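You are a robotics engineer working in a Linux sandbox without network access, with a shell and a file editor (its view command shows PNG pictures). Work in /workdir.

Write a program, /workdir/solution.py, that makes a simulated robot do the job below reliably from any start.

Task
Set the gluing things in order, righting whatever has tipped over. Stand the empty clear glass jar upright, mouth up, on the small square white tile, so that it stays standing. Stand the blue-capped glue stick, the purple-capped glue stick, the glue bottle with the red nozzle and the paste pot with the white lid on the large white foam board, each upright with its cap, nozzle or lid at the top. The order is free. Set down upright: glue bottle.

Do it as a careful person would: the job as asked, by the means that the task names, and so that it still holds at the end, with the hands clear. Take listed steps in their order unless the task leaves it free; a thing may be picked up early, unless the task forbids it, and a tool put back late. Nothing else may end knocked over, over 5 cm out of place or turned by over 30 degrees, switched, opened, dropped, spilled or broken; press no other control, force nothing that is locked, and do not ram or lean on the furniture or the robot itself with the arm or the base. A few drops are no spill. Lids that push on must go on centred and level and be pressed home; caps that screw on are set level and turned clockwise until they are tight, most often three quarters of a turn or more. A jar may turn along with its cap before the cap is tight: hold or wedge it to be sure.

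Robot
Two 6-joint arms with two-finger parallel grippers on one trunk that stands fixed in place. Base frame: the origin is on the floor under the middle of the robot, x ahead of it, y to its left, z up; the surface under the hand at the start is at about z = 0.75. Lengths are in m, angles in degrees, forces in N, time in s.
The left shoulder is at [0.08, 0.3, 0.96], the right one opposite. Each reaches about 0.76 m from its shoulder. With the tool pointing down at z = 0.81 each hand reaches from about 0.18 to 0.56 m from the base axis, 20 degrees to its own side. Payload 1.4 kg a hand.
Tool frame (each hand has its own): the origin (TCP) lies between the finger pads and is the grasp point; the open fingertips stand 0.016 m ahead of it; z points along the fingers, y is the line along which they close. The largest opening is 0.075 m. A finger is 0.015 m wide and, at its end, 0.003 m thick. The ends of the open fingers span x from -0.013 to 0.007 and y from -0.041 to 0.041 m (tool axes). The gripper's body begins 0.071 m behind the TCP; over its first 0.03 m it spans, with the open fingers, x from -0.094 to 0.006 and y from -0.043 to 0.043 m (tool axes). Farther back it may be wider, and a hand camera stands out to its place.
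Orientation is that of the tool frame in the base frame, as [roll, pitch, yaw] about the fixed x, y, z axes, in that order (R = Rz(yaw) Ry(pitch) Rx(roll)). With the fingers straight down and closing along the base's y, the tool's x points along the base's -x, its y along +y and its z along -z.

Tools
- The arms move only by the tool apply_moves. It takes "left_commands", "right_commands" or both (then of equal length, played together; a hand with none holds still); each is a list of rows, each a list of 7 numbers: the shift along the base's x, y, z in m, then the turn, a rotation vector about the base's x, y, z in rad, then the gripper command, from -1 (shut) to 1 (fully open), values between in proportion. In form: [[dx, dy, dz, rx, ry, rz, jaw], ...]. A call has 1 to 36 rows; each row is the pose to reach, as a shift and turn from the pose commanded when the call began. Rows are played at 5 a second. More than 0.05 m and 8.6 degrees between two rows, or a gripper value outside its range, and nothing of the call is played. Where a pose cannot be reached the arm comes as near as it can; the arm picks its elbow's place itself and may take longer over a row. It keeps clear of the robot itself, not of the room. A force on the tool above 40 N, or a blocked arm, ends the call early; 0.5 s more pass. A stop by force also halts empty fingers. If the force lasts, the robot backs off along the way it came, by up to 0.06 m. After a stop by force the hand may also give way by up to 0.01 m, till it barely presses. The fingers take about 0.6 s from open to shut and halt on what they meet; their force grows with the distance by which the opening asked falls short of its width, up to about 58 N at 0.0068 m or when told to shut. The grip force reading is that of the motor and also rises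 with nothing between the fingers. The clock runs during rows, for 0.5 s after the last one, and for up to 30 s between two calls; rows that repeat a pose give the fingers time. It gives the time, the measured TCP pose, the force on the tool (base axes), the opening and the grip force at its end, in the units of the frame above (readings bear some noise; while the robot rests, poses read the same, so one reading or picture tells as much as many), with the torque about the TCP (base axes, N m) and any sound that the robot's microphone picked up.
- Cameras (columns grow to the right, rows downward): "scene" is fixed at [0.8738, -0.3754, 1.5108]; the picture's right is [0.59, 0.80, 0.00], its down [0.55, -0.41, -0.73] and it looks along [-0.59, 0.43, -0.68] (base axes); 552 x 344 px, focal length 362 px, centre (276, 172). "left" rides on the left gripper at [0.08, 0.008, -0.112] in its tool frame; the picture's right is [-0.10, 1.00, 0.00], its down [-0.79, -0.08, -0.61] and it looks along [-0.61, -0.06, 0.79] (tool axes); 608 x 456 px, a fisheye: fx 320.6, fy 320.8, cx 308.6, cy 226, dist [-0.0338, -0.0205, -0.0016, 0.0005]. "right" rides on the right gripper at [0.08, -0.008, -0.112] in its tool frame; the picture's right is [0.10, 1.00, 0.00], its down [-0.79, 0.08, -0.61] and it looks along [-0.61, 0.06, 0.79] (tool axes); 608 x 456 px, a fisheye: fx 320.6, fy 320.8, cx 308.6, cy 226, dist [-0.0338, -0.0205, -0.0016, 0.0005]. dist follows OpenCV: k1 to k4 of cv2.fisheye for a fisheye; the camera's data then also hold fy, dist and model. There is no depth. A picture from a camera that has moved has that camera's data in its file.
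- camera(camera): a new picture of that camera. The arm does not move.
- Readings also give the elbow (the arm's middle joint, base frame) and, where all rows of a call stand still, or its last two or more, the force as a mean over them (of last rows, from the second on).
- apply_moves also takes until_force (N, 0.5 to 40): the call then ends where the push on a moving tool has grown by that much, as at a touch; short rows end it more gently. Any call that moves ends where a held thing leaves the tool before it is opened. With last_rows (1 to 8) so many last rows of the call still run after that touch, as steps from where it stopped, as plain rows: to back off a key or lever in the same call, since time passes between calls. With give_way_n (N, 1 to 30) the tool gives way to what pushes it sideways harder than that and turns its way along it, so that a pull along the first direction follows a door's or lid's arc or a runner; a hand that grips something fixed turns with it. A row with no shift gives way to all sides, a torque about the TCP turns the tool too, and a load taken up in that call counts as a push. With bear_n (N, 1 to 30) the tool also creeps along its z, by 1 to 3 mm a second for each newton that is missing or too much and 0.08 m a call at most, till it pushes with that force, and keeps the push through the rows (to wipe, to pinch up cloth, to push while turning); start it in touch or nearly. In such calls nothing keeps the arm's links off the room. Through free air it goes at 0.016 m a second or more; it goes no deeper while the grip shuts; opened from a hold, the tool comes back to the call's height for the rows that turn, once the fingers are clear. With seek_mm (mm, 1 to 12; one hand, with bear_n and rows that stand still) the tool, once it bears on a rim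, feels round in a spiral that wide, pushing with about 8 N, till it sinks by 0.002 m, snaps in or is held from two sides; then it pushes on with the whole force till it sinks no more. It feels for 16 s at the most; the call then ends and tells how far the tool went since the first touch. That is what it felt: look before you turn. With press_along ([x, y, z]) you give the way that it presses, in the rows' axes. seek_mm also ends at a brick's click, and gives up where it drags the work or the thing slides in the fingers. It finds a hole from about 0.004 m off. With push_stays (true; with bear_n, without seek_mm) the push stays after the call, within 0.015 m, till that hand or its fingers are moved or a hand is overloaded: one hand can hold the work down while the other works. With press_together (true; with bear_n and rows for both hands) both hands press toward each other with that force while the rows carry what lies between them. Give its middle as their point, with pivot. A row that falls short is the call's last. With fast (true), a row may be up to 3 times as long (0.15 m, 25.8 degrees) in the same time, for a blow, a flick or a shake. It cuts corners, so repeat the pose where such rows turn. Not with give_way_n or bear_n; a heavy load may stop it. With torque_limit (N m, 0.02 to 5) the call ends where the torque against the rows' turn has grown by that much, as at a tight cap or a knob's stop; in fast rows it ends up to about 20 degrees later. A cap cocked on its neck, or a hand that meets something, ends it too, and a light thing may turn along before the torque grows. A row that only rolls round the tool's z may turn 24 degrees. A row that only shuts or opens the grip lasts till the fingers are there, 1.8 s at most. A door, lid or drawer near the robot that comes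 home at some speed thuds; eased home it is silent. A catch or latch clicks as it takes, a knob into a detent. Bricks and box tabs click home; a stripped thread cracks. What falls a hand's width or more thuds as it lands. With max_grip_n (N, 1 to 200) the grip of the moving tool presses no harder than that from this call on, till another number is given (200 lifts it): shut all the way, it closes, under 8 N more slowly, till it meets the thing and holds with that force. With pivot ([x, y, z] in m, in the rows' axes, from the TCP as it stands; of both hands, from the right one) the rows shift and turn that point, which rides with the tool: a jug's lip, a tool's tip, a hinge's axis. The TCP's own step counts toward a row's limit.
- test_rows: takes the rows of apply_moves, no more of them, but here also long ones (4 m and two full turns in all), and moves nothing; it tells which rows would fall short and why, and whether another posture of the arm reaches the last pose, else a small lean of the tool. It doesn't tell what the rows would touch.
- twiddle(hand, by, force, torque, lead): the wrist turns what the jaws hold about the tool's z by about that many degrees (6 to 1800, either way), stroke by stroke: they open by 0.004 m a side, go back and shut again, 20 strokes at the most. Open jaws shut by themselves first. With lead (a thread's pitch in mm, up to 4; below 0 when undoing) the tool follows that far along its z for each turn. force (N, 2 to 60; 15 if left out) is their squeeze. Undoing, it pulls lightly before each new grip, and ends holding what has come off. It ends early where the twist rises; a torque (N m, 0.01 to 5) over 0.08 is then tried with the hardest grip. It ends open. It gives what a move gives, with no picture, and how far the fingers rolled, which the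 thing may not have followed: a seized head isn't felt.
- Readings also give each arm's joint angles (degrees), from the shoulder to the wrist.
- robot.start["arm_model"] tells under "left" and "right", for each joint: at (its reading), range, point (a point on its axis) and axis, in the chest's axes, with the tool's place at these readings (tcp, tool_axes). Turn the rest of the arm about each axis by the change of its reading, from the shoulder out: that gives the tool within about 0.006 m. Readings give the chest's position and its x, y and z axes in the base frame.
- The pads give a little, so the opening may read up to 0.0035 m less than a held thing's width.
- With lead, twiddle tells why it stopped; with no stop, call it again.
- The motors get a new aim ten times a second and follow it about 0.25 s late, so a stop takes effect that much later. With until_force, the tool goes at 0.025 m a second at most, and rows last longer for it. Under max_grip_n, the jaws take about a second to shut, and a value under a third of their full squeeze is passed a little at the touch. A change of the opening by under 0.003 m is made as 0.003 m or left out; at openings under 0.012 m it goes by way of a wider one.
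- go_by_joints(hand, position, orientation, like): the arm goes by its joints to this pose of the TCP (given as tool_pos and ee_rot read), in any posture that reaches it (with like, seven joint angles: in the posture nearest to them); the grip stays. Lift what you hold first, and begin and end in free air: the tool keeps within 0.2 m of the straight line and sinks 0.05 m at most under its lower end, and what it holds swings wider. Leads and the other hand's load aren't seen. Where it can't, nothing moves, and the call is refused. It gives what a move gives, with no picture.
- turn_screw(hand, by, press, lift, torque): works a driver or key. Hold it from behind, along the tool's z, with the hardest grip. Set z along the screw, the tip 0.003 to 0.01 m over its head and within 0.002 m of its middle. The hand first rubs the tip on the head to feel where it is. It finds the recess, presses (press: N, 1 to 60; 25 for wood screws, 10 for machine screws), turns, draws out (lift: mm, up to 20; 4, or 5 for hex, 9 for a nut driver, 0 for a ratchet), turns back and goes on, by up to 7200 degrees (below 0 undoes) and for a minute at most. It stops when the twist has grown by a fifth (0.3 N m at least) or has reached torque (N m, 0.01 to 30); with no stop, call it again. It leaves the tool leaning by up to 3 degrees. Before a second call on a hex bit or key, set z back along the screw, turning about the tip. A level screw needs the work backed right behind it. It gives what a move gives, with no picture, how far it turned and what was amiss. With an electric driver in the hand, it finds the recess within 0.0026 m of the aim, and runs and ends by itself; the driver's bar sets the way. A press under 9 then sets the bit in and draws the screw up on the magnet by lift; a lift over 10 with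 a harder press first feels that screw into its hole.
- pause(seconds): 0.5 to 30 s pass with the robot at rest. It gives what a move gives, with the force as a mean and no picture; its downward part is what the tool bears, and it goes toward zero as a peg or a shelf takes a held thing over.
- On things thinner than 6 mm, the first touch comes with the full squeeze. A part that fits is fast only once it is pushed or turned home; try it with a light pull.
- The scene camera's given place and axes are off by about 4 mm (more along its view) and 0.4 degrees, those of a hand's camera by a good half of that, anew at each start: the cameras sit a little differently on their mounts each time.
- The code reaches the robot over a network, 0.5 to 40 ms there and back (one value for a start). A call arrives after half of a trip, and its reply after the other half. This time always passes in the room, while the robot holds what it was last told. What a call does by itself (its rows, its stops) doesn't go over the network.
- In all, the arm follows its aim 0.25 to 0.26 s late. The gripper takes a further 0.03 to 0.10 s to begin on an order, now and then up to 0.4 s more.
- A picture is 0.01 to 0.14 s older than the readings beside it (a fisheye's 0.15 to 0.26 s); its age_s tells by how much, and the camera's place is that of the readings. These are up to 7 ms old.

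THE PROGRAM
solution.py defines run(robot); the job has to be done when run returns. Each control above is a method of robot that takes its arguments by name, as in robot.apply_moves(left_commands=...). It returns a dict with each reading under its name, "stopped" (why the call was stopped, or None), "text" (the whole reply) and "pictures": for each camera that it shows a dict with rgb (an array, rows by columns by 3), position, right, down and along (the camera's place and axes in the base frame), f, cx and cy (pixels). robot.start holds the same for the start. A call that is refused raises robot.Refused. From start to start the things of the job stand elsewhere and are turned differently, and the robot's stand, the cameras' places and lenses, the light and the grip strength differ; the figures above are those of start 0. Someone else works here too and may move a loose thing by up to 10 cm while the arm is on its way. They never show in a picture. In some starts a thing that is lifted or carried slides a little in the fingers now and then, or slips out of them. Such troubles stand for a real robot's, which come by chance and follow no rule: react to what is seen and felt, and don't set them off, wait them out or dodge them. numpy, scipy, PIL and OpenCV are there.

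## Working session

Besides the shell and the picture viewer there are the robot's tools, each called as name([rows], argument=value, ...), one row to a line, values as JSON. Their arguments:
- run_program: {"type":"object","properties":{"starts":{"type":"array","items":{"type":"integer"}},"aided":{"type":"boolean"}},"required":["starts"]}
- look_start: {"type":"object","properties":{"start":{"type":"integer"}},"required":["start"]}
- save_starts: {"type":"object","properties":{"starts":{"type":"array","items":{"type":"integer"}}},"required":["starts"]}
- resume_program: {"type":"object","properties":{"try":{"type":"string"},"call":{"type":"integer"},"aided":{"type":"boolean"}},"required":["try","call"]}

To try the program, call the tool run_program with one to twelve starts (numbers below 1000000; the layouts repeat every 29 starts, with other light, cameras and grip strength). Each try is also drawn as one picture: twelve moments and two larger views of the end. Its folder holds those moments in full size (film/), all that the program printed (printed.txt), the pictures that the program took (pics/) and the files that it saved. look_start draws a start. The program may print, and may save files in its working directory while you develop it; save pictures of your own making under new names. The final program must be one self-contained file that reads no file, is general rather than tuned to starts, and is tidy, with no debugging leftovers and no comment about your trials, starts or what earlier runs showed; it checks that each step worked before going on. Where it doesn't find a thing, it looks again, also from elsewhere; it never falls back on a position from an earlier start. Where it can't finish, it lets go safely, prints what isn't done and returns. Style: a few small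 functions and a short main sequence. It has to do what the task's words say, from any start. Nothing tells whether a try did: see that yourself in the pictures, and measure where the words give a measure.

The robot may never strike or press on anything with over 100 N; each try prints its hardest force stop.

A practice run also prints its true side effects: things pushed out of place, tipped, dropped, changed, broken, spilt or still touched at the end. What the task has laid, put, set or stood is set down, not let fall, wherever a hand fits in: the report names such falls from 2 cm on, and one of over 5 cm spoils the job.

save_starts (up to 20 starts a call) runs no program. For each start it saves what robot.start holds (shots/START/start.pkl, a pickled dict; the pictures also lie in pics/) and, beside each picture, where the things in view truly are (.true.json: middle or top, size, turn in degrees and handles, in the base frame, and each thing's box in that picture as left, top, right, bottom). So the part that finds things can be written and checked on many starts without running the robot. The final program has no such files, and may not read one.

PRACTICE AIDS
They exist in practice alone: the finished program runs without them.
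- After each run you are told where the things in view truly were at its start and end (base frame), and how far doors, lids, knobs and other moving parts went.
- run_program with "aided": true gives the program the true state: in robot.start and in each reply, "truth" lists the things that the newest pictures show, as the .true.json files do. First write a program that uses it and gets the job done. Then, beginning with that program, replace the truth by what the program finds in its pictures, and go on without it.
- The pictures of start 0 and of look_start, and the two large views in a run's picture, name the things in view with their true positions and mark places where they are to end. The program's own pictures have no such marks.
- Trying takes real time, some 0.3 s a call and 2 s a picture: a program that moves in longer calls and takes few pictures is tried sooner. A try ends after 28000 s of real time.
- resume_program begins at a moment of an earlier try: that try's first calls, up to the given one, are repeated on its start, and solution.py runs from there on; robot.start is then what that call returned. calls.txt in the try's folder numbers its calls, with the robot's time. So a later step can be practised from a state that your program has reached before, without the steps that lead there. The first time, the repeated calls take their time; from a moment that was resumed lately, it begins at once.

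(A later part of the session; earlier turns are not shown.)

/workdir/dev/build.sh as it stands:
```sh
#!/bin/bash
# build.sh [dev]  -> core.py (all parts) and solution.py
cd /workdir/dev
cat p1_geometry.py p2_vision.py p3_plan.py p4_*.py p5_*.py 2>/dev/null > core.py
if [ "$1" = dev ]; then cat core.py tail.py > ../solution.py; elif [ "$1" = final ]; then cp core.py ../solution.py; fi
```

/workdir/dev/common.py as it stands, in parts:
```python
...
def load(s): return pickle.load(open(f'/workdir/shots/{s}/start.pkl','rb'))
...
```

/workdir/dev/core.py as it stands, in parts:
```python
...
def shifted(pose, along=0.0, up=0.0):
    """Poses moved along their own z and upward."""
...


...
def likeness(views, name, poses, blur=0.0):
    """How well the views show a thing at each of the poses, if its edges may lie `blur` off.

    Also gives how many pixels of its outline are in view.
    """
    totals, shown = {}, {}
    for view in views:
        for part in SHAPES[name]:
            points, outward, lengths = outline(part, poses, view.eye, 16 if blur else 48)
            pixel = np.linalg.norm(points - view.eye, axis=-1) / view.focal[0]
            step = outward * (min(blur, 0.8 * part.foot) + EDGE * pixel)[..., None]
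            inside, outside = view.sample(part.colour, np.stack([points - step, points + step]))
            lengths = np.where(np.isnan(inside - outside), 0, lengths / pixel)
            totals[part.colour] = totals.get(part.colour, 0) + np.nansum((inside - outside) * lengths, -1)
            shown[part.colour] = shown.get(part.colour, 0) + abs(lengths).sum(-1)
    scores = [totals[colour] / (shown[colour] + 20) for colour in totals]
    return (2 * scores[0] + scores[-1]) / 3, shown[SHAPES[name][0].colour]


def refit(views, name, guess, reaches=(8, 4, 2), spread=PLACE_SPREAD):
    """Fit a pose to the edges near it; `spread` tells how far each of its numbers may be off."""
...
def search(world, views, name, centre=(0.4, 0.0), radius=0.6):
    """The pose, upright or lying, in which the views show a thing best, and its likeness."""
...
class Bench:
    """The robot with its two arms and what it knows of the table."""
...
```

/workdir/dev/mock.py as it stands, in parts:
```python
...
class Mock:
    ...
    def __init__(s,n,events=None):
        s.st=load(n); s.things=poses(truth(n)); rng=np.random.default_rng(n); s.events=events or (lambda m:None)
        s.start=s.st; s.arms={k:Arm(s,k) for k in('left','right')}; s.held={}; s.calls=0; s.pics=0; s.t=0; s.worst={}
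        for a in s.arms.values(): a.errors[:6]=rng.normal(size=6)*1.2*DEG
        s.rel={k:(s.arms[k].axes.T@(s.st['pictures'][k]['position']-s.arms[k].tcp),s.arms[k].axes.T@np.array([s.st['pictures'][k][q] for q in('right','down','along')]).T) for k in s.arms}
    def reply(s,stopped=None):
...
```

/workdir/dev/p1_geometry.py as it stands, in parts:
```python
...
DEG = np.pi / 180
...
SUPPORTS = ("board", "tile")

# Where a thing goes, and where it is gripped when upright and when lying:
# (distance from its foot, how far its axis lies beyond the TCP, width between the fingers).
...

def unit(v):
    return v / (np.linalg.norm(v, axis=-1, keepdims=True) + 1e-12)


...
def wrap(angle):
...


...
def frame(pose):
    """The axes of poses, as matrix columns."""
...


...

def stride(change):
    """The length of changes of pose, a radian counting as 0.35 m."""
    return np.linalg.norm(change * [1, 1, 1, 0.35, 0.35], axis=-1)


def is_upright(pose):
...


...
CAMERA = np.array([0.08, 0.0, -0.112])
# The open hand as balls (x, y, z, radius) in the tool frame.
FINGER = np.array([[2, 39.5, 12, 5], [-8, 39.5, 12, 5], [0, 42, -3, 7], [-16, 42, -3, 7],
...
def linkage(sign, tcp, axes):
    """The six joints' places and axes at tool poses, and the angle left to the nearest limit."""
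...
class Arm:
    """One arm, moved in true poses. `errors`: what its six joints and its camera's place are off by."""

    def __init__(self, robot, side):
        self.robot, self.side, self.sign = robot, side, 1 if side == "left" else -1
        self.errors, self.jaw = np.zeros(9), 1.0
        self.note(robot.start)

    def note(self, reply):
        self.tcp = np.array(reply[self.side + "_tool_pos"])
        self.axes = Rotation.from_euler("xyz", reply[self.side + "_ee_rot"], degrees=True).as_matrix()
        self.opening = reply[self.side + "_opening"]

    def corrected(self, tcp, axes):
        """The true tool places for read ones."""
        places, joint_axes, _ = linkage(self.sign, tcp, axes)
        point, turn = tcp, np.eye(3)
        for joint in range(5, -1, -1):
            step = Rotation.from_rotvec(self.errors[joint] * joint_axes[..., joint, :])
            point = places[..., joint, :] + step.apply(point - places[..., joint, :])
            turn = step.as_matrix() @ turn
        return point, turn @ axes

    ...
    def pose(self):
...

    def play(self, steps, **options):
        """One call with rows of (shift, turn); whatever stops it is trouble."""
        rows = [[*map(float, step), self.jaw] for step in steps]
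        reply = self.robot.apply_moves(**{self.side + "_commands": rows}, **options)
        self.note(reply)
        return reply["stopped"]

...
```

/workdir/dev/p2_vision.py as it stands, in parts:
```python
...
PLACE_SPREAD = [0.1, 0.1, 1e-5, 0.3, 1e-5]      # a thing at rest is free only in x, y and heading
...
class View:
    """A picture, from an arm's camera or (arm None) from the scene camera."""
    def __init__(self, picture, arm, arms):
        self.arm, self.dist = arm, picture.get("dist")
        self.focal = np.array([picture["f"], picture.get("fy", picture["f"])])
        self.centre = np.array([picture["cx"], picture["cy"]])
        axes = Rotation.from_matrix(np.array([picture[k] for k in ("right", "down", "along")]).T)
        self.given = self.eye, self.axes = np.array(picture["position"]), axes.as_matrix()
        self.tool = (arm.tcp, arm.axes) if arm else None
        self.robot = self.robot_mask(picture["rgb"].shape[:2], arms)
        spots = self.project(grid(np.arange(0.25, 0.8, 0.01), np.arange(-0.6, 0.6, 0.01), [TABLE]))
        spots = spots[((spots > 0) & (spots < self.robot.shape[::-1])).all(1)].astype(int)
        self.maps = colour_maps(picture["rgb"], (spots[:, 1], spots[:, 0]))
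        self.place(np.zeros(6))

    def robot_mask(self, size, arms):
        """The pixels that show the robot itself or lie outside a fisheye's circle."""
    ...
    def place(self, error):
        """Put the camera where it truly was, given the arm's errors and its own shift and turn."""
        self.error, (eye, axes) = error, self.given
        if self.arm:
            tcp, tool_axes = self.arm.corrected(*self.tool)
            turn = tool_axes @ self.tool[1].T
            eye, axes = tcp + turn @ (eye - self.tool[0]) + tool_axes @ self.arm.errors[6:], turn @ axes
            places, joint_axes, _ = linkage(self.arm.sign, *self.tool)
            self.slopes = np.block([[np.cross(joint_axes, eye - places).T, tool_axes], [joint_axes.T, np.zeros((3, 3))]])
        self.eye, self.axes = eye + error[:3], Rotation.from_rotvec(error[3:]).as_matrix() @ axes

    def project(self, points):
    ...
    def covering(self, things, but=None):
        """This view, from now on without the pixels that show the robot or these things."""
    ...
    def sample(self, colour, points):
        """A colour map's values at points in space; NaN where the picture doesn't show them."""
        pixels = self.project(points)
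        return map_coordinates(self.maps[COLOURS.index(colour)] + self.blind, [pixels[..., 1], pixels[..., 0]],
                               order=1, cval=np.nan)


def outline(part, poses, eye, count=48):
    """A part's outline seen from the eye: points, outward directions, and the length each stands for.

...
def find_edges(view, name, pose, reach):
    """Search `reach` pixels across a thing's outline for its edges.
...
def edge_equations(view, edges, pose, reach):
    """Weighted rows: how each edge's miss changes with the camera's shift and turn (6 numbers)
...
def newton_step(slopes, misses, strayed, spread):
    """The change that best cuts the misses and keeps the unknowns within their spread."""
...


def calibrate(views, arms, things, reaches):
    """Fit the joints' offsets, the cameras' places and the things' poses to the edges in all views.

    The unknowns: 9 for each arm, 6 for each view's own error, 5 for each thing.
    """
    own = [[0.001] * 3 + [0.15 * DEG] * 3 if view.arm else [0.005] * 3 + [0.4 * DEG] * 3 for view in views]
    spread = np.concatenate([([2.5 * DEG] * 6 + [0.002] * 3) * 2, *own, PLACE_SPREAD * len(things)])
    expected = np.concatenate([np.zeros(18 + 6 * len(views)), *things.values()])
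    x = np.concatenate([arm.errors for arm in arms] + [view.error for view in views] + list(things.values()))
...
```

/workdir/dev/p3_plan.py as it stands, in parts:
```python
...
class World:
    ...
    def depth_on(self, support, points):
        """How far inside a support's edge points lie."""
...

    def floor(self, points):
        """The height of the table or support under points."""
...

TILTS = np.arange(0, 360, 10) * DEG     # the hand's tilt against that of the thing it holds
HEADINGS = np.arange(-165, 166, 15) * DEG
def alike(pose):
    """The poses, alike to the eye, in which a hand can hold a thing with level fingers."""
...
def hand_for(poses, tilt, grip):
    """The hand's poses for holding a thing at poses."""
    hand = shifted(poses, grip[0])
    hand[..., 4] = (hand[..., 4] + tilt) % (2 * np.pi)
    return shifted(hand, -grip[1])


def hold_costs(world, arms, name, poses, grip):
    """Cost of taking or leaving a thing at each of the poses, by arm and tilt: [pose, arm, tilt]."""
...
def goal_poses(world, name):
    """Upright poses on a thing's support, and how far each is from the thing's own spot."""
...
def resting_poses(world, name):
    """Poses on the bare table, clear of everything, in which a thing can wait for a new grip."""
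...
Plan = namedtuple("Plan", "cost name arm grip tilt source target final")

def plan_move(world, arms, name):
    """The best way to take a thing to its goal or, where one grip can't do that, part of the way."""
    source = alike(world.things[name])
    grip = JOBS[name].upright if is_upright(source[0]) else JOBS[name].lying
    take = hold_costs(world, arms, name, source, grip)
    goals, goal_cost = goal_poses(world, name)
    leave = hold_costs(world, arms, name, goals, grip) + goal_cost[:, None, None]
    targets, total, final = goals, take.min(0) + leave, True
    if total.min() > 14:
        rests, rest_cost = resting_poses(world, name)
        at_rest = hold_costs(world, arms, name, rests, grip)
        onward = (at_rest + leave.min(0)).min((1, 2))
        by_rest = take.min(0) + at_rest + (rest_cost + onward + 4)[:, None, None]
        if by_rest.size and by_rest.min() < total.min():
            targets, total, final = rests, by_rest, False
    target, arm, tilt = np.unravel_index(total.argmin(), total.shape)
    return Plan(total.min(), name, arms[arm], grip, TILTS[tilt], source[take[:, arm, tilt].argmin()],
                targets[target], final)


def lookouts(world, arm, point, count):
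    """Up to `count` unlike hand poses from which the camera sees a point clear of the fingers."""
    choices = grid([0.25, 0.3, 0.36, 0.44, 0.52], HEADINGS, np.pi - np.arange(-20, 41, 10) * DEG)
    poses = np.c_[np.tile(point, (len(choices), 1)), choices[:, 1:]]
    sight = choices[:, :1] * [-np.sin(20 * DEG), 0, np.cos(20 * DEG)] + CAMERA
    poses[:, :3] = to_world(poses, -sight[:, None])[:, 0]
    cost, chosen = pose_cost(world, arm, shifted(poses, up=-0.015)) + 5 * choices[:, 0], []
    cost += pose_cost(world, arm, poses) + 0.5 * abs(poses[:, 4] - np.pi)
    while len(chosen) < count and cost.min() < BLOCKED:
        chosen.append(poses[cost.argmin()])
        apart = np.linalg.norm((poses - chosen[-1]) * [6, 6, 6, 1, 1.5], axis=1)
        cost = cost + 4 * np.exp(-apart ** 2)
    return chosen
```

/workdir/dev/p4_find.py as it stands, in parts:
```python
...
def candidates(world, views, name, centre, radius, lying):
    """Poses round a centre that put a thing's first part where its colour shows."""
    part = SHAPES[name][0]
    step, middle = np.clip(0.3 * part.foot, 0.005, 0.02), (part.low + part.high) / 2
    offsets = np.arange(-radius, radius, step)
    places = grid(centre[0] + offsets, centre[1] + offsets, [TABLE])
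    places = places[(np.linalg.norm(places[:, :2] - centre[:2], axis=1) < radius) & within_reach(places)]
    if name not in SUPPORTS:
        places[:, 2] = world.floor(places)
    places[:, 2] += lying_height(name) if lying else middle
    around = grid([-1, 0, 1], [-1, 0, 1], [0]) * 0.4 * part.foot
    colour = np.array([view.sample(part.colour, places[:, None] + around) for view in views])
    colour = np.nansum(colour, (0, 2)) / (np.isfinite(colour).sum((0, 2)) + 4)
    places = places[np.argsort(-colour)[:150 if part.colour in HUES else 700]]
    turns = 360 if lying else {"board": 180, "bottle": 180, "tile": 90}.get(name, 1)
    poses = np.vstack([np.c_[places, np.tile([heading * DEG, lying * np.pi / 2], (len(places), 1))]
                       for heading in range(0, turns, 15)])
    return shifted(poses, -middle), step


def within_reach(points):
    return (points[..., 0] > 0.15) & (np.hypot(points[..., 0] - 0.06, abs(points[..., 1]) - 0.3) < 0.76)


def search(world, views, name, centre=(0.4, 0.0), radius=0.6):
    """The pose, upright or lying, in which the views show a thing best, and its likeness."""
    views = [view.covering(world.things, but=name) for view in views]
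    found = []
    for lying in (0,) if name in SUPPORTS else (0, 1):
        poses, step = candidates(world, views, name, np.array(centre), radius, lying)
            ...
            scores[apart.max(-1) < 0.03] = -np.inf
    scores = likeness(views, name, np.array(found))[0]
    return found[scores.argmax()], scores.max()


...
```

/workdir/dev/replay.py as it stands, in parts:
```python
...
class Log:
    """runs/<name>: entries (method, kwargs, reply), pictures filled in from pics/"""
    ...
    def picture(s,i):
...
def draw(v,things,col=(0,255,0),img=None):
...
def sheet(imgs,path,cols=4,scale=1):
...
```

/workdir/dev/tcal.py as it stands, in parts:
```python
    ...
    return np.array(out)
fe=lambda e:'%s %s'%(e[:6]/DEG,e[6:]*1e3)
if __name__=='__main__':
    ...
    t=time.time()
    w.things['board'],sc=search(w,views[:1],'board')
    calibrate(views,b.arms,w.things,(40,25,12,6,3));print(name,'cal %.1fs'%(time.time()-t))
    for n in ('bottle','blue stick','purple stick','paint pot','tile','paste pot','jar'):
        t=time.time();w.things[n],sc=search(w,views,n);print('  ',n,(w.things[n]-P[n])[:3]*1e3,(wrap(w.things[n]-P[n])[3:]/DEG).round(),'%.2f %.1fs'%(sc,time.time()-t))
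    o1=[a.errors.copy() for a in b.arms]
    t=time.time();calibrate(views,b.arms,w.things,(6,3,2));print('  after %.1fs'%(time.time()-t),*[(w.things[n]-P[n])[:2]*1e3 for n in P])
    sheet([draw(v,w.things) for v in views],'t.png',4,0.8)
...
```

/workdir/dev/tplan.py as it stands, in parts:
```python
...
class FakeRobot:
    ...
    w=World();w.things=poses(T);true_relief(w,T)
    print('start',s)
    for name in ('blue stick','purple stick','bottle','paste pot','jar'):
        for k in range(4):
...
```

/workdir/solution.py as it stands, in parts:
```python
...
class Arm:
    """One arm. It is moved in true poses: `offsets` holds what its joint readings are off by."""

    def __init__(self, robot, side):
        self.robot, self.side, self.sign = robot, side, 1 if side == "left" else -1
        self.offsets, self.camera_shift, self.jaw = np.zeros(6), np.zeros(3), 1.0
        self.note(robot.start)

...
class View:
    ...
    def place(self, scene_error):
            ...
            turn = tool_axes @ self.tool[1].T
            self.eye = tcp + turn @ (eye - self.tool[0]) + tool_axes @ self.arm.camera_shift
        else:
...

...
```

View /workdir/view/t.png

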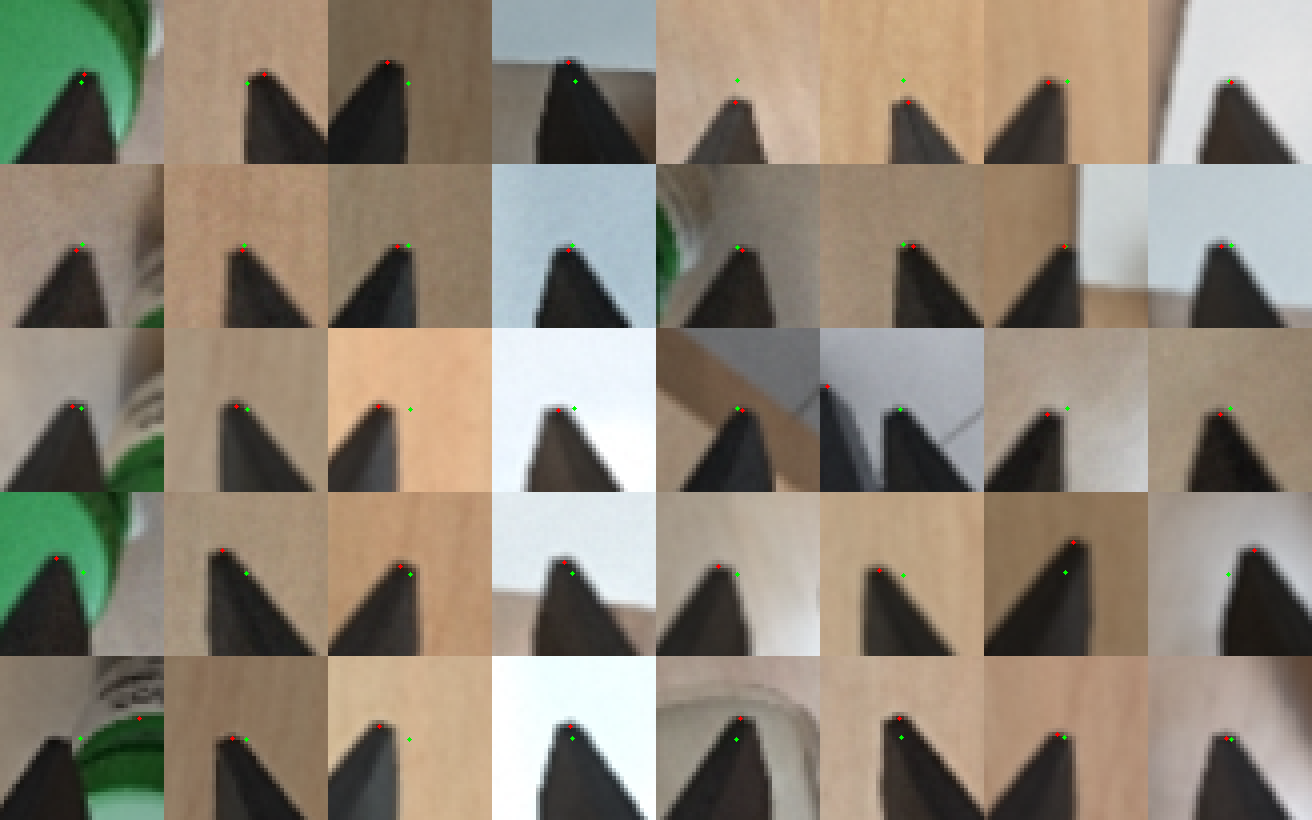

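```bash
cd /workdir/dev; python - <<'E'
s=open('p2_vision.py').read()
s=s.replace('''        self.robot = self.robot_mask(''','''        self.brightness = cv2.GaussianBlur(picture["rgb"].max(2), (0, 0), 0.7)
        self.robot = self.robot_mask(''')
s=s.replace("self.arm.errors[6:]","self.arm.camera_shift")
s=s.replace("self.slopes = np.block([[np.cross(joint_axes, eye - places).T, tool_axes], [joint_axes.T, np.zeros((3, 3))]])","self.slopes = np.c_[np.cross(joint_axes, eye - places), joint_axes].T")
a=s.index('def calibrate')
s=s[:a]+'''def camera_shift(views):
    """How far a hand's camera sits off its given place, from where its views show the open fingertips."""
    misses = []
    for view in views:
        tcp, axes = view.tool
        expected = view.project(tcp + FINGERTIPS @ axes.T)
        for tip, (left, top) in zip(expected, expected.round().astype(int) - 16):
            window = view.brightness[top:top + 33, left:left + 33]
            dark = window <= np.percentile(window, [5, 70]).mean()
            dark[-1] = True
            pieces = cv2.connectedComponents(dark.astype(np.uint8))[1]
            rows, columns = np.nonzero(pieces == pieces[-1, 0])
            misses.append([left + columns[rows <= rows.min() + 3].mean(), top + rows.min()] - tip)
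    slopes = [(view.project(tcp + (FINGERTIPS - step) @ axes.T) - expected).ravel() for step in np.eye(3) / 1000]
    miss = np.median(np.reshape(misses, (-1, 4)), axis=0)
    return newton_step(1000 * np.transpose(slopes), -miss, np.zeros(3), np.full(3, 0.003))


def calibrate(views, arms, things, reaches):
    """Fit the joints' offsets, each view's own small error and the things' poses to all edges."""
    own = [[0.001] * 3 + [0.2 * DEG] * 3 if view.arm else [0.005] * 3 + [0.4 * DEG] * 3 for view in views]
    spread = np.concatenate([[2.5 * DEG] * 12, *own, PLACE_SPREAD * len(things)])
    first_thing = 12 + 6 * len(views)
    expected = np.concatenate([np.zeros(first_thing), *things.values()])
    x = np.concatenate([arm.offsets for arm in arms] + [view.error for view in views] + list(things.values()))
    drift = np.zeros((6, len(x)))       # the offsets leave the TCP within some millimetres of its reading
    for i, arm in enumerate(arms):
        middle = np.array([0.42, 0.2 * arm.sign, 0.82, 0, np.pi])
        places, joint_axes, _ = linkage(arm.sign, middle[:3], frame(middle))
        drift[3 * i:3 * i + 3, 6 * i:6 * i + 6] = np.cross(joint_axes, middle[:3] - places).T / 0.004
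    for reach in reaches:
        found = [(i, k, name, find_edges(view.covering(things, but=name), name, things[name], reach))
                 for i, view in enumerate(views) for k, name in enumerate(things)]
        for _ in range(4):
            slopes, misses = [drift], [drift @ x]
            for i, k, name, edges in found:
                rows = 0.5 * edge_equations(views[i], edges, things[name], reach)
                slope = np.zeros((len(rows), len(x)))
                slope[:, 12 + 6 * i:][:, :6] = rows[:, :6]
                slope[:, first_thing + 5 * k:][:, :5] = rows[:, 6:11]
                if views[i].arm:
                    slope[:, 6 * arms.index(views[i].arm):][:, :6] = rows[:, :6] @ views[i].slopes
                slopes.append(slope)
                misses.append(rows[:, 11])
            x = x + newton_step(np.vstack(slopes), np.concatenate(misses), x - expected, spread)
            arms[0].offsets, arms[1].offsets = x[:6], x[6:12]
            for view, error in zip(views, x[12:first_thing].reshape(-1, 6)):
                view.place(error)
            things.update(zip(things, x[first_thing:].reshape(-1, 5)))

'''
open('p2_vision.py','w').write(s)
s=open('p1_geometry.py').read()
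s=s.replace('''`errors`: what its six joints and its camera's place are off by.''','''`offsets` holds what its joint readings are off by.''')
s=s.replace("self.errors, self.jaw = np.zeros(9), 1.0","self.offsets, self.camera_shift, self.jaw = np.zeros(6), np.zeros(3), 1.0").replace("self.errors[joint]","self.offsets[joint]")
s=s.replace("# The open hand as balls","FINGERTIPS = np.array([[0.0057, -0.0395, 0.016], [0.0057, 0.0395, 0.016]])\n# The open hand as balls")
open('p1_geometry.py','w').write(s)
s=open('tcal.py').read()
s=s.replace(".errors",".offsets").replace("fe=lambda e:'%s %s'%(e[:6]/DEG,e[6:]*1e3)","fe=lambda e:'%s'%(e[:6]/DEG)")
s=s.replace("    w.things['board'],sc=search(w,views[:1],'board')\n","    first(b,views)\n    print([a.camera_shift*1e3 for a in b.arms])\n")
s=s.replace("fe=lambda","""def first(b,views):
    for a in b.arms: a.camera_shift=camera_shift([v for v in views if v.arm is a])
    for v in views: v.place(v.error)
    b.world.things['board'],sc=search(b.world,views[:1],'board')
fe=lambda""")
s=s.replace("for n in ('bottle','blue stick','purple stick','paint pot','tile','paste pot','jar'):","for n in ('bottle','blue stick','purple stick','tile','paste pot'):").replace("for n in P])","for n in w.things])")
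s=s.replace(";print('  ',n,(w.things[n]-P[n])[:3]*1e3,(wrap(w.things[n]-P[n])[3:]/DEG).round(),'%.2f %.1fs'%(sc,time.time()-t))","")
open('tcal.py','w').write(s)
E
sed -i 's/a.errors\[:6\]/a.offsets/' mock.py; ./build.sh; python tcal.py 008_start2 008_start5 008_start9 008_start23
```

```text
[array([ 1.3,  0.3, -0.4]), array([1.2, 0.3, 0.8])]
008_start2 cal 0.3s
  after 0.6s [-7.3  2.8] [-7.9  5.1] [-6.4  3.7] [-7.3  3.8] [-10.    4.3] [-7.8  2.8]
   left [ 0.2  2.7 -3.3  4.4  1.4  0.4]
       [ 0.2  2.7 -3.5  5.4  1.4 -0.2] max hand err [2.9 1.7 3.5 0.6 1.  0.6]
       [ 0.1  1.6 -2.   4.5  1.5 -0.3] max hand err [7.4 3.7 5.1 0.4 0.6 0.6]
   right [ 0.4  0.7 -0.8  0.9 -1.4 -0.6]
       [ 0.7  0.2 -0.3  1.3 -1.4 -0.8] max hand err [4.  2.1 2.9 0.4 0.4 0.5]
       [ 1.  -0.1  0.   1.1 -1.3 -0.5] max hand err [6.4 5.  4.  0.1 0.2 0.6]
[array([ 1.3, -0. , -2.8]), array([ 1.3,  1.2, -0.1])]
008_start5 cal 0.3s
  after 0.6s [-7.2 -0.6] [-6.3  1. ] [-5.9 -0.1] [-6.4  0.4] [-10.    0.9] [-8.  1.]
   left [ 0.9  1.4 -1.6  3.  -0.1 -2.8]
       [ 0.7  0.9 -0.8  3.2 -0.2 -3.6] max hand err [6.  1.9 1.9 0.4 0.8 0.5]
       [ 0.4  0.4 -0.2  2.7 -0.1 -3.5] max hand err [7.4 4.  3.  0.3 0.4 0.2]
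   right [-0.5  1.  -0.8  1.6  0.3  2.1]
       [-0.3  0.2  0.1  1.6  0.5  1.7] max hand err [4.5 1.7 3.3 0.2 0.4 0.6]
       [-0.3  0.3 -0.   1.7  0.5  1.7] max hand err [4.4 1.5 3.3 0.3 0.5 0.6]
[array([ 0.4, -0.2, -3.2]), array([ 2.5,  1.6, -3.1])]
008_start9 cal 0.4s
  after 0.6s [-7.5 -1.6] [-7.1 -0.3] [-6.8 -0.4] [-7.6 -0.4] [-9.  -1.9] [-7.8 -1.3]
   left [ 1.5  1.8 -1.8  3.6 -0.5 -0.2]
       [ 1.   1.9 -2.2  4.5 -0.4 -1.1] max hand err [3.9 4.6 2.5 0.6 0.9 0.3]
       [ 0.9  1.1 -1.   3.7 -0.5 -1. ] max hand err [6.5 5.1 3.3 0.3 0.5 0.2]
   right [-1.4  0.7 -0.4  1.2  2.5 -1.4]
       [-0.8  0.6 -0.3  1.8  1.9 -1. ] max hand err [5.  4.2 3.  0.8 0.6 0.7]
       [-1.1  0.4 -0.1  1.8  2.2 -1.3] max hand err [4.2 1.8 3.8 0.6 0.6 0.5]
[array([ 1.4,  2.3, -2. ]), array([1.3, 1.9, 0.3])]
008_start23 cal 0.3s
  after 0.6s [-7.9  0. ] [-7.6  0.9] [-6.8  2.2] [-8.4  1.5] [-11.    0.4] [-8.4  0.8]
   left [ 0.3  2.  -1.9  2.6  0.8  1.9]
       [-0.2  1.8 -2.   3.5  0.8  1. ] max hand err [5.1 4.6 3.3 0.6 1.  0.3]
       [-0.1  1.4 -1.4  3.1  0.8  1. ] max hand err [5.7 4.1 4.2 0.5 0.8 0.4]
   right [ 1.6  1.2 -1.7  1.4 -4.   0.1]
       [ 1.5 -0.3  0.2  0.8 -3.4 -0.4] max hand err [7.7 5.1 3.8 0.5 0.6 0.7]
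       [ 1.9  0.5 -1.   1.5 -3.9 -0. ] max hand err [4.9 2.7 3.2 0.2 0.4 0.6]
```

```bash
cd /workdir/dev
python - <<'E'
from replay import *
from tplan import FakeRobot
np.set_printoptions(precision=1,suppress=True,linewidth=200)
R=[]
for s in range(40):
    st=load(s);b=Bench(FakeRobot(st))
    R.append(np.concatenate([camera_shift([View(st['pictures'][a.side],a,b.arms)])*1e3 for a in b.arms]))
R=np.array(R);print(np.median(R,0),1.48*np.median(abs(R-np.median(R,0)),0));print(R[[2,5,9,23]])
E
cat > tfind.py <<'E'
from tcal import *
for name in sys.argv[1:]:
    L=Log(name);b=Bench(L);views=L.views(b)[:11];w=b.world;P=L.truth0
    first(b,views);calibrate(views,b.arms,w.things,(40,25,12,6,3));print(name)
    off=(w.things['board']-P['board'])*[1,1,0,0,0]
    for n in ('bottle','blue stick','purple stick','tile','paste pot','paint pot','jar'):
        t=time.time();w.things[n],sc=search(w,views,n);e=(w.things[n]-P[n]-off)
        tr=refit(views,n,P[n]+off)
        print('  ',n,e[:3]*1e3,(wrap(e)[3:]/DEG).round(),'%.2f (true %.2f) %.1fs'%(sc,likeness(views,n,tr[None])[0][0],time.time()-t),'BAD' if abs(e[:3]).max()>0.01 else '')
        if abs(e[:3]).max()>0.01: sheet([draw(v,{n:w.things[n]}) for v in views],'t.png',4,0.8)
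        if n=='paste pot': calibrate(views,b.arms,w.things,(6,3,2)); off=(w.things['board']-P['board'])*[1,1,0,0,0]
E
python tfind.py 008_start5 008_start9 008_start23 008_start2 | grep -v stick
```

```text
[ 0.3 -0.4  0.1 -0.3  1.1 -0.1] [1.8 1.4 1.4 2.3 1.3 1.7]
[[ 1.4  0.6 -0.3  1.   0.8  0. ]
 [ 3.5  1.2 -5.2  1.3  1.8  0.6]
 [ 0.1 -0.2 -3.6  1.1  0.8 -1. ]
 [ 1.4  2.4 -1.4  1.6  1.8  0.3]]
008_start5
   bottle [ 1.9  1.9 -0. ] [-3.  0.] 0.45 (true 0.44) 2.2s 
   tile [-3.9  3.7 -0. ] [90.  0.] 0.57 (true 0.57) 0.7s 
   paste pot [-1.2  2.5 -0. ] [9. 0.] 0.50 (true 0.50) 3.0s 
   paint pot [-4.6  1.8 -0. ] [33. -0.] 0.57 (true 0.58) 1.1s 
   jar [-1.3  0.9 -0. ] [2. 0.] 0.45 (true 0.44) 2.6s 
008_start9
   bottle [ 0.7  1.3 -0. ] [-178.   -0.] 0.47 (true 0.47) 2.2s 
   tile [-1.3 -0.7  0. ] [-180.    0.] 0.48 (true 0.48) 0.8s 
   paste pot [-0.  -0.4  0. ] [-10.   0.] 0.54 (true 0.54) 3.2s 
   paint pot [-2.3  2.1 -0. ] [12.  0.] 0.53 (true 0.53) 1.2s 
   jar [242.4 105.1 -33. ] [  3. -90.] 0.35 (true 0.32) 2.6s BAD
008_start23
   bottle [ 1.3  0.2 -0. ] [173.  -0.] 0.51 (true 0.51) 2.5s 
   tile [-2.1  1.3  0. ] [90. -0.] 0.59 (true 0.59) 0.9s 
   paste pot [0.  0.8 0. ] [-8.  0.] 0.52 (true 0.52) 3.7s 
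   paint pot [-2.8  1.6 -0. ] [6. 0.] 0.56 (true 0.56) 1.3s 
   jar [-1.4  1.9 -0. ] [1. 0.] 0.49 (true 0.49) 2.8s 
008_start2
   bottle [-0.3  2.7 -0. ] [-176.   -0.] 0.38 (true 0.39) 2.4s 
   tile [-2.6  3.9 -0. ] [-89.  -0.] 0.58 (true 0.58) 0.7s 
   paste pot [ 0.2  1.1 -0. ] [3. 0.] 0.48 (true 0.48) 3.1s 
   paint pot [-3.5  1.1 -0. ] [ 9. -0.] 0.61 (true 0.61) 1.1s 
   jar [-2.4  2.1 -0. ] [1. 0.] 0.46 (true 0.46) 2.7s 
```

```bash
cd /workdir/dev; python - <<'E'
s=open('p4_find.py').read()
s=s.replace("lengths = np.where(np.isnan(inside - outside), 0, lengths / pixel)","lengths = lengths / pixel * view.shows(points)")
open('p4_find.py','w').write(s)
s=open('p2_vision.py').read()
s=s.replace('''                               order=1, cval=np.nan)
''','''                               order=1, cval=np.nan)

    def shows(self, points):
        return np.isfinite(self.sample("white", points))
''')
open('p2_vision.py','w').write(s)
E
./build.sh; python tfind.py 008_start5 008_start9 008_start23 008_start2 | grep jar; cat > tjar.py <<'E'
from tcal import *
import core
for name in sys.argv[1:]:
    L=Log(name);b=Bench(L);views=L.views(b)[:11];w=b.world;P=L.truth0
    first(b,views);calibrate(views,b.arms,w.things,(40,25,12,6,3));print(name)
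    off=(w.things['board']-P['board'])*[1,1,0,0,0]
    for n in P:
        if n!='board': w.things[n]=refit([v.covering(P,but=n) for v in views],n,P[n]+off)
    calibrate(views,b.arms,w.things,(6,3,2))
    for n in P:
        if n=='board': continue
        V=[v.covering(w.things,but=n) for v in views]; p=w.things[n]
        per=[likeness([v],n,p[None]) for v in V]
        s=likeness(V,n,p[None])[0][0]
        extra=''
        if n=='jar':
            q=shifted(p,0.088);q[3]+=np.pi;q=refit(V,n,q);extra='flipped %.2f'%likeness(V,n,q[None])[0][0]
        # best elsewhere
        keep=core.within_reach; core.within_reach=lambda x:keep(x)&(np.linalg.norm(x[:,:2]-shifted(p,0.04)[:2],axis=1)>0.07)
        q,f=search(w,V,n); core.within_reach=keep
        print('  %-12s %.2f'%(n,s),'elsewhere %.2f'%f,d(q),extra,' '.join('%.2f'%a[0] for a,c in per if c[0]>40))
E
python tjar.py 008_start5 008_start9 008_start23 008_start2
```

```text
   jar [-1.3  0.8 -0. ] [2. 0.] 0.37 (true 0.37) 3.1s 
   jar [-0.8  1.9 -0. ] [0. 0.] 0.29 (true 0.29) 3.1s 
   jar [-1.4  1.9 -0. ] [1. 0.] 0.43 (true 0.43) 3.2s 
   jar [-2.7  2.2 -0. ] [0. 0.] 0.43 (true 0.43) 2.9s 
008_start5
  jar          0.38 elsewhere 0.18 (0.752 -0.110 0.783 h324 t89) flipped 0.32 0.55 0.27 0.27 0.29 0.31
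  tile         0.72 elsewhere 0.37 (0.322 0.003 0.750 h45 t0)  0.74 0.78 0.69 0.76 0.55 0.38 0.58 0.42
  bottle       0.50 elsewhere 0.12 (0.778 -0.131 0.750 h55 t0)  0.45 0.38 0.47 0.37 0.48
  paste pot    0.52 elsewhere 0.21 (0.756 -0.142 0.776 h54 t89)  0.53 0.49 0.48 0.44 0.45 0.31 0.45 0.37
  blue stick   0.37 elsewhere 0.16 (0.755 -0.380 0.760 h146 t90)  0.33 0.31 0.35 0.28 0.21 0.23 0.25 0.30
  purple stick 0.51 elsewhere 0.32 (0.662 -0.454 0.760 h294 t90)  0.37 0.14 0.52 0.44 0.39 0.47 0.49
  paint pot    0.59 elsewhere 0.22 (0.658 -0.305 0.776 h35 t90)  0.54 0.48 0.50 0.57
008_start9
  jar          0.35 elsewhere 0.14 (0.658 0.297 0.783 h30 t89) flipped 0.30 0.42 0.31 0.28 0.26 0.28 0.47 0.40
  tile         0.51 elsewhere 0.36 (0.272 -0.119 0.750 h0 t0)  0.54 0.56 0.50 0.29 0.54 0.35 0.43 0.36 0.50 0.50 0.44
  bottle       0.54 elsewhere 0.14 (0.865 0.175 0.774 h193 t90)  0.53 0.52 0.40 0.54 0.46 0.42
  paste pot    0.54 elsewhere 0.16 (0.619 0.439 0.776 h331 t89)  0.58 0.35 0.36 0.49 0.51 0.54
  paint pot    0.61 elsewhere 0.14 (0.710 0.151 0.776 h-7 t89)  0.58 0.50 0.39 0.61 0.51 0.49
  blue stick   0.47 elsewhere 0.28 (0.715 0.164 0.760 h1 t90)  0.60 0.39 0.39 0.38 0.24 0.31 0.42
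  purple stick 0.54 elsewhere 0.18 (0.797 0.123 0.761 h173 t89)  0.67 0.53 0.30 0.47 0.30 0.28 0.43
008_start23
  jar          0.45 elsewhere 0.13 (0.728 0.291 0.783 h105 t90) flipped 0.32 0.53 0.36 0.46 0.53 0.29
  tile         0.63 elsewhere 0.38 (0.322 0.045 0.750 h0 t0)  0.52 0.51 0.61 0.39 0.58 0.57
  bottle       0.55 elsewhere 0.13 (0.929 0.180 0.774 h202 t90)  0.56 0.51 0.40 0.50
  paste pot    0.55 elsewhere 0.18 (0.299 0.405 0.776 h303 t90)  0.49 0.37 0.46 0.55 0.44 0.42 0.55
  paint pot    0.56 elsewhere 0.19 (0.774 0.110 0.776 h86 t90)  0.53 0.33 0.51 0.41 0.47 0.47
  blue stick   0.31 elsewhere 0.22 (0.880 0.176 0.761 h183 t89)  0.43 0.31 0.25
  purple stick 0.39 elsewhere 0.15 (0.561 0.014 0.761 h42 t89)  0.17 0.42 0.25 0.29
008_start2
  jar          0.44 elsewhere 0.16 (0.767 0.231 0.750 h-13 t0) flipped 0.36 0.43 0.34 0.40 0.38 0.41 0.53 0.37
  tile         0.71 elsewhere 0.38 (0.372 -0.081 0.750 h0 t0)  0.62 0.44 0.64 0.58 0.65 0.73 0.61 0.56 0.61
  bottle       0.52 elsewhere 0.10 (0.929 -0.290 0.774 h180 t90)  0.54 0.47 0.37 0.46 0.50
  paste pot    0.51 elsewhere 0.19 (0.437 0.153 0.782 h248 t90)  0.50 0.50 0.44 0.38 0.47 0.30 0.40
  paint pot    0.62 elsewhere 0.21 (0.464 0.245 0.776 h62 t90)  0.58 0.49 0.23 0.72 0.49 0.52 0.49
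  blue stick   0.43 elsewhere 0.13 (0.873 0.387 0.761 h189 t89)  0.31 0.30 0.40 0.30 0.29
  purple stick 0.45 elsewhere 0.14 (0.597 0.535 0.760 h273 t90)  0.41 0.50 0.29 0.24 0.37 0.27 0.30
```

```bash
cd /workdir/dev; python - <<'E'
s=open('p1_geometry.py').read()
s=s.replace('''def stride(change):''','''def carried(pose, old, new):
    """Where a pose goes that rides on a frame of the same heading as this moves from old to new."""
    place = new[:3] + frame(new) @ frame(old).T @ (pose[:3] - old[:3])
    return np.r_[place, pose[3:] + wrap(new[3:] - old[3:])]


def stride(change):''')
s=s.replace('''        self.opening = reply[self.side + "_opening"]
''','''        self.opening, self.force = reply[self.side + "_opening"], np.array(reply[self.side + "_wrist_force"])
''')
s=s.replace('''"""One call with rows of (shift, turn); whatever stops it is trouble."""''','''"""One call with rows of (shift, turn); gives what stopped it, if anything did."""''')
a=s.index('# Where a thing goes'); b=s.index('def unit')
s=s[:a]+'''# Where a thing goes, and how it may be gripped when upright and when lying. A grip tells the
# distance from the foot, how far the axis lies beyond the TCP, and the width between the fingers.
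Grip = namedtuple("Grip", "height depth width")
Job = namedtuple("Job", "support spot upright lying")
JOBS = {
    "blue stick": Job("board", (0.035, -0.075), [Grip(0.043, 0, 0.020)], [Grip(0.045, 0.017, 0.020)]),
    "purple stick": Job("board", (0.035, -0.005), [Grip(0.043, 0, 0.020)], [Grip(0.045, 0.017, 0.020)]),
    "paste pot": Job("board", (-0.035, -0.01), [Grip(0.028, 0, 0.052)], [Grip(0.028, 0, 0.052)]),
    "bottle": Job("board", (0.0, 0.07), [Grip(0.146, 0, 0.028)], [Grip(0.075, 0.006, 0.066)]),
    "jar": Job("tile", (0, 0), [Grip(0.055, 0, 0.066)], [Grip(0.05, 0, 0.066), Grip(0.025, 0.003, 0.066)]),
}


'''+s[b:]
open('p1_geometry.py','w').write(s)

s=open('p3_plan.py').read()
s=s.replace("TILTS = np.arange(0, 360, 10) * DEG ","TILTS = np.arange(0, 360, 5) * DEG  ")
s=s.replace("shifted(poses, grip[0])","shifted(poses, grip.height)").replace("shifted(hand, -grip[1])","shifted(hand, -grip.depth)")
a=s.index('def plan_move'); b=s.index('def lookouts')
s=s[:a]+'''def plan_move(world, arms, name):
    """The best way to take a thing to its goal or, where one grip can't do that, part of the way."""
    source = alike(world.things[name])
    grips = JOBS[name].upright if is_upright(source[0]) else JOBS[name].lying
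    goals, goal_cost = goal_poses(world, name)
    leave = hold_costs(world, arms, name, goals, grips[0]) + goal_cost[:, None, None]

    def best(grip, targets, costs, final):
        take = hold_costs(world, arms, name, source, grip)
        total = take.min(0) + costs + 3 * grips.index(grip)
        target, arm, tilt = np.unravel_index(total.argmin(), total.shape)
        return Plan(total.min(), name, arms[arm], grip, TILTS[tilt], source[take[:, arm, tilt].argmin()],
                    targets[target], final)

    plans = [best(grips[0], goals, leave, True)]
    if plans[0].cost > 12:
        rests, rest_cost = resting_poses(world, name)
        at_rest = hold_costs(world, arms, name, rests, grips[0])
        rest_cost += 4 + (at_rest + leave.min(0)).min((1, 2))
        few = np.argsort(rest_cost)[:200]
        for grip in grips if len(few) else ():
            costs = hold_costs(world, arms, name, rests[few], grip) + rest_cost[few, None, None]
            plans.append(best(grip, rests[few], costs, False))
    return min(plans, key=lambda plan: plan.cost)


'''+s[b:]
open('p3_plan.py','w').write(s)
s=open('p4_find.py').read()
s=s.replace("abs(points[..., 1]) - 0.3) < 0.76)","abs(points[..., 1]) - 0.3) < 0.74)")
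s=s.replace('''    if name not in SUPPORTS:
        places[:, 2] = world.floor(places)
''','''    if name not in SUPPORTS:
        places[:, 2] = world.floor(places)
    elif name == "tile":
        places = places[world.depth_on("board", places) < -0.02]
''')
s=s.replace('''    scores = likeness(views, name, np.array(found))[0]
    return found[scores.argmax()], scores.max()
''','''    if name == "jar":
        found += [refit(views, name, shifted(pose, 0.088) + [0, 0, 0, np.pi, 0]) for pose in found[4:]]
    scores = likeness(views, name, np.array(found))[0]
    return found[scores.argmax()], scores.max()
''')
open('p4_find.py','w').write(s)
s=open('tplan.py').read()
s=s.replace("print('  %-12s","name=='jar' and print('  %-12s").replace("    print('start',s)\n","    print(s,end='')\n")
open('tplan.py','w').write(s)
E
./build.sh; python tplan.py $(seq 0 28)
```

```text
0  jar          3391.0 right (0.547 0.225 0.783 h0 t205) p-25 -> (0.345 0.175 0.806 h75 t115) p65 True 6.3s
1  jar          9.9 left (0.597 0.310 0.783 h0 t155) p25 -> (0.397 0.400 0.783 h105 t155) p25 False 4.2s
  jar          3.0 left (0.397 0.400 0.783 h104 t215) p-35 -> (0.415 0.205 0.806 h-59 t125) p54 True 0.0s
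2  jar          9.8 left (0.597 0.252 0.783 h0 t155) p25 -> (0.397 0.170 0.783 h-105 t155) p25 False 4.4s
  jar          3.0 left (0.397 0.170 0.783 h-105 t215) p-35 -> (0.457 0.122 0.806 h-59 t125) p54 True 0.0s
3  jar          10.5 left (0.547 0.182 0.783 h0 t165) p14 -> (0.393 0.053 0.783 h-135 t165) p14 False 5.7s
  jar          3.4 left (0.393 0.053 0.783 h-135 t215) p-35 -> (0.448 0.090 0.806 h-45 t125) p54 True 0.0s
4  jar          3391.0 right (0.597 0.248 0.783 h0 t205) p-25 -> (0.367 0.232 0.806 h90 t115) p65 True 4.4s
5  jar          1421.9 left (0.700 0.107 0.785 h-44 t125) p54 -> (0.485 -0.043 0.785 h-75 t125) p54 False 2.8s
  jar          3.0 right (0.493 -0.070 0.783 h-75 t215) p-35 -> (0.554 0.125 0.806 h59 t125) p54 True 0.0s
6  jar          3391.0 right (0.547 0.225 0.783 h0 t205) p-25 -> (0.336 0.221 0.806 h90 t115) p65 True 6.3s
7  jar          3391.1 right (0.497 0.288 0.783 h0 t205) p-25 -> (0.274 0.250 0.806 h105 t115) p65 True 7.3s
8  jar          10.2 left (0.597 0.246 0.783 h0 t155) p25 -> (0.487 0.370 0.783 h105 t155) p25 False 4.9s
  jar          3.1 left (0.487 0.370 0.783 h104 t215) p-35 -> (0.370 0.158 0.806 h-75 t125) p54 True 0.0s
9  jar          9.7 left (0.497 0.218 0.783 h0 t165) p14 -> (0.487 0.200 0.783 h-105 t165) p14 False 7.8s
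  jar          3.2 left (0.487 0.200 0.783 h-105 t215) p-35 -> (0.258 -0.026 0.806 h-105 t125) p54 True 0.0s
10  jar          9.9 left (0.547 0.351 0.783 h0 t165) p14 -> (0.457 0.230 0.783 h-105 t165) p14 False 4.6s
  jar          3.2 left (0.457 0.230 0.783 h-105 t215) p-35 -> (0.389 0.256 0.806 h45 t125) p54 True 0.0s
11  jar          3391.0 right (0.547 0.208 0.783 h0 t205) p-25 -> (0.321 0.207 0.806 h90 t115) p65 True 6.2s
12  jar          3393.3 right (0.547 0.198 0.783 h0 t205) p-25 -> (0.327 0.180 0.806 h90 t115) p65 True 6.2s
13  jar          9.9 left (0.597 0.168 0.783 h0 t155) p25 -> (0.493 0.020 0.783 h-75 t155) p25 False 4.9s
  jar          3.3 right (0.493 0.020 0.783 h-75 t215) p-35 -> (0.474 0.078 0.806 h59 t125) p54 True 0.0s
14  jar          9.7 left (0.547 0.317 0.783 h0 t160) p20 -> (0.427 0.430 0.783 h105 t160) p20 False 4.9s
  jar          3.2 left (0.427 0.430 0.783 h104 t215) p-35 -> (0.431 0.214 0.806 h29 t125) p54 True 0.0s
15  jar          3430.8 right (0.547 0.163 0.783 h0 t205) p-25 -> (0.324 0.170 0.806 h90 t115) p65 True 6.2s
16  jar          10.0 left (0.547 0.155 0.783 h0 t160) p20 -> (0.363 0.053 0.783 h-135 t160) p20 False 5.7s
  jar          2.8 right (0.363 0.053 0.783 h45 t130) p50 -> (0.368 0.042 0.806 h-59 t220) p-40 True 0.0s
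17  jar          10.3 left (0.597 0.351 0.783 h0 t155) p25 -> (0.517 0.230 0.783 h-105 t155) p25 False 3.9s
  jar          3.3 left (0.517 0.230 0.783 h-105 t215) p-35 -> (0.389 0.278 0.806 h45 t125) p54 True 0.0s
18  jar          3431.9 right (0.547 0.162 0.783 h0 t205) p-25 -> (0.318 0.132 0.806 h90 t115) p65 True 5.9s
19  jar          9.8 left (0.547 0.240 0.783 h0 t165) p14 -> (0.457 0.370 0.783 h105 t165) p14 False 5.6s
  jar          3.0 left (0.457 0.370 0.783 h104 t215) p-35 -> (0.377 0.125 0.806 h-75 t125) p54 True 0.0s
20  jar          3391.1 right (0.497 0.243 0.783 h0 t205) p-25 -> (0.325 0.122 0.806 h59 t115) p65 True 7.5s
21  jar          3389.5 right (0.547 0.395 0.783 h0 t210) p-30 -> (0.316 0.313 0.806 h75 t119) p60 True 4.5s
22  jar          10.4 left (0.547 0.350 0.783 h0 t165) p14 -> (0.457 0.230 0.783 h-105 t165) p14 False 4.9s
  jar          3.7 left (0.457 0.230 0.783 h-105 t215) p-35 -> (0.341 0.351 0.806 h-45 t125) p54 True 0.0s
23  jar          3770.7 left (0.547 0.381 0.783 h0 t205) p-25 -> (0.340 0.397 0.806 h75 t115) p65 True 5.0s
24  jar          3405.1 right (0.547 0.187 0.783 h0 t205) p-25 -> (0.347 0.111 0.806 h75 t115) p65 True 6.0s
25  jar          10.1 left (0.547 0.255 0.783 h0 t165) p14 -> (0.517 0.340 0.783 h105 t165) p14 False 5.2s
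  jar          2.9 left (0.517 0.340 0.783 h-75 t130) p50 -> (0.352 0.168 0.806 h-135 t220) p-40 True 0.0s
26  jar          3391.0 right (0.597 0.295 0.783 h0 t205) p-25 -> (0.370 0.201 0.806 h75 t115) p65 True 4.1s
27  jar          9.6 left (0.547 0.113 0.783 h0 t155) p25 -> (0.463 0.220 0.783 h75 t155) p25 False 6.1s
  jar          3.1 left (0.463 0.220 0.783 h75 t215) p-35 -> (0.352 -0.026 0.806 h-75 t125) p54 True 0.0s
28  jar          11.5 left (0.597 0.258 0.783 h0 t165) p14 -> (0.547 0.340 0.783 h105 t165) p14 False 4.6s
  jar          3.0 left (0.547 0.340 0.783 h-75 t130) p50 -> (0.379 0.229 0.806 h-119 t220) p-40 True 0.0s
```

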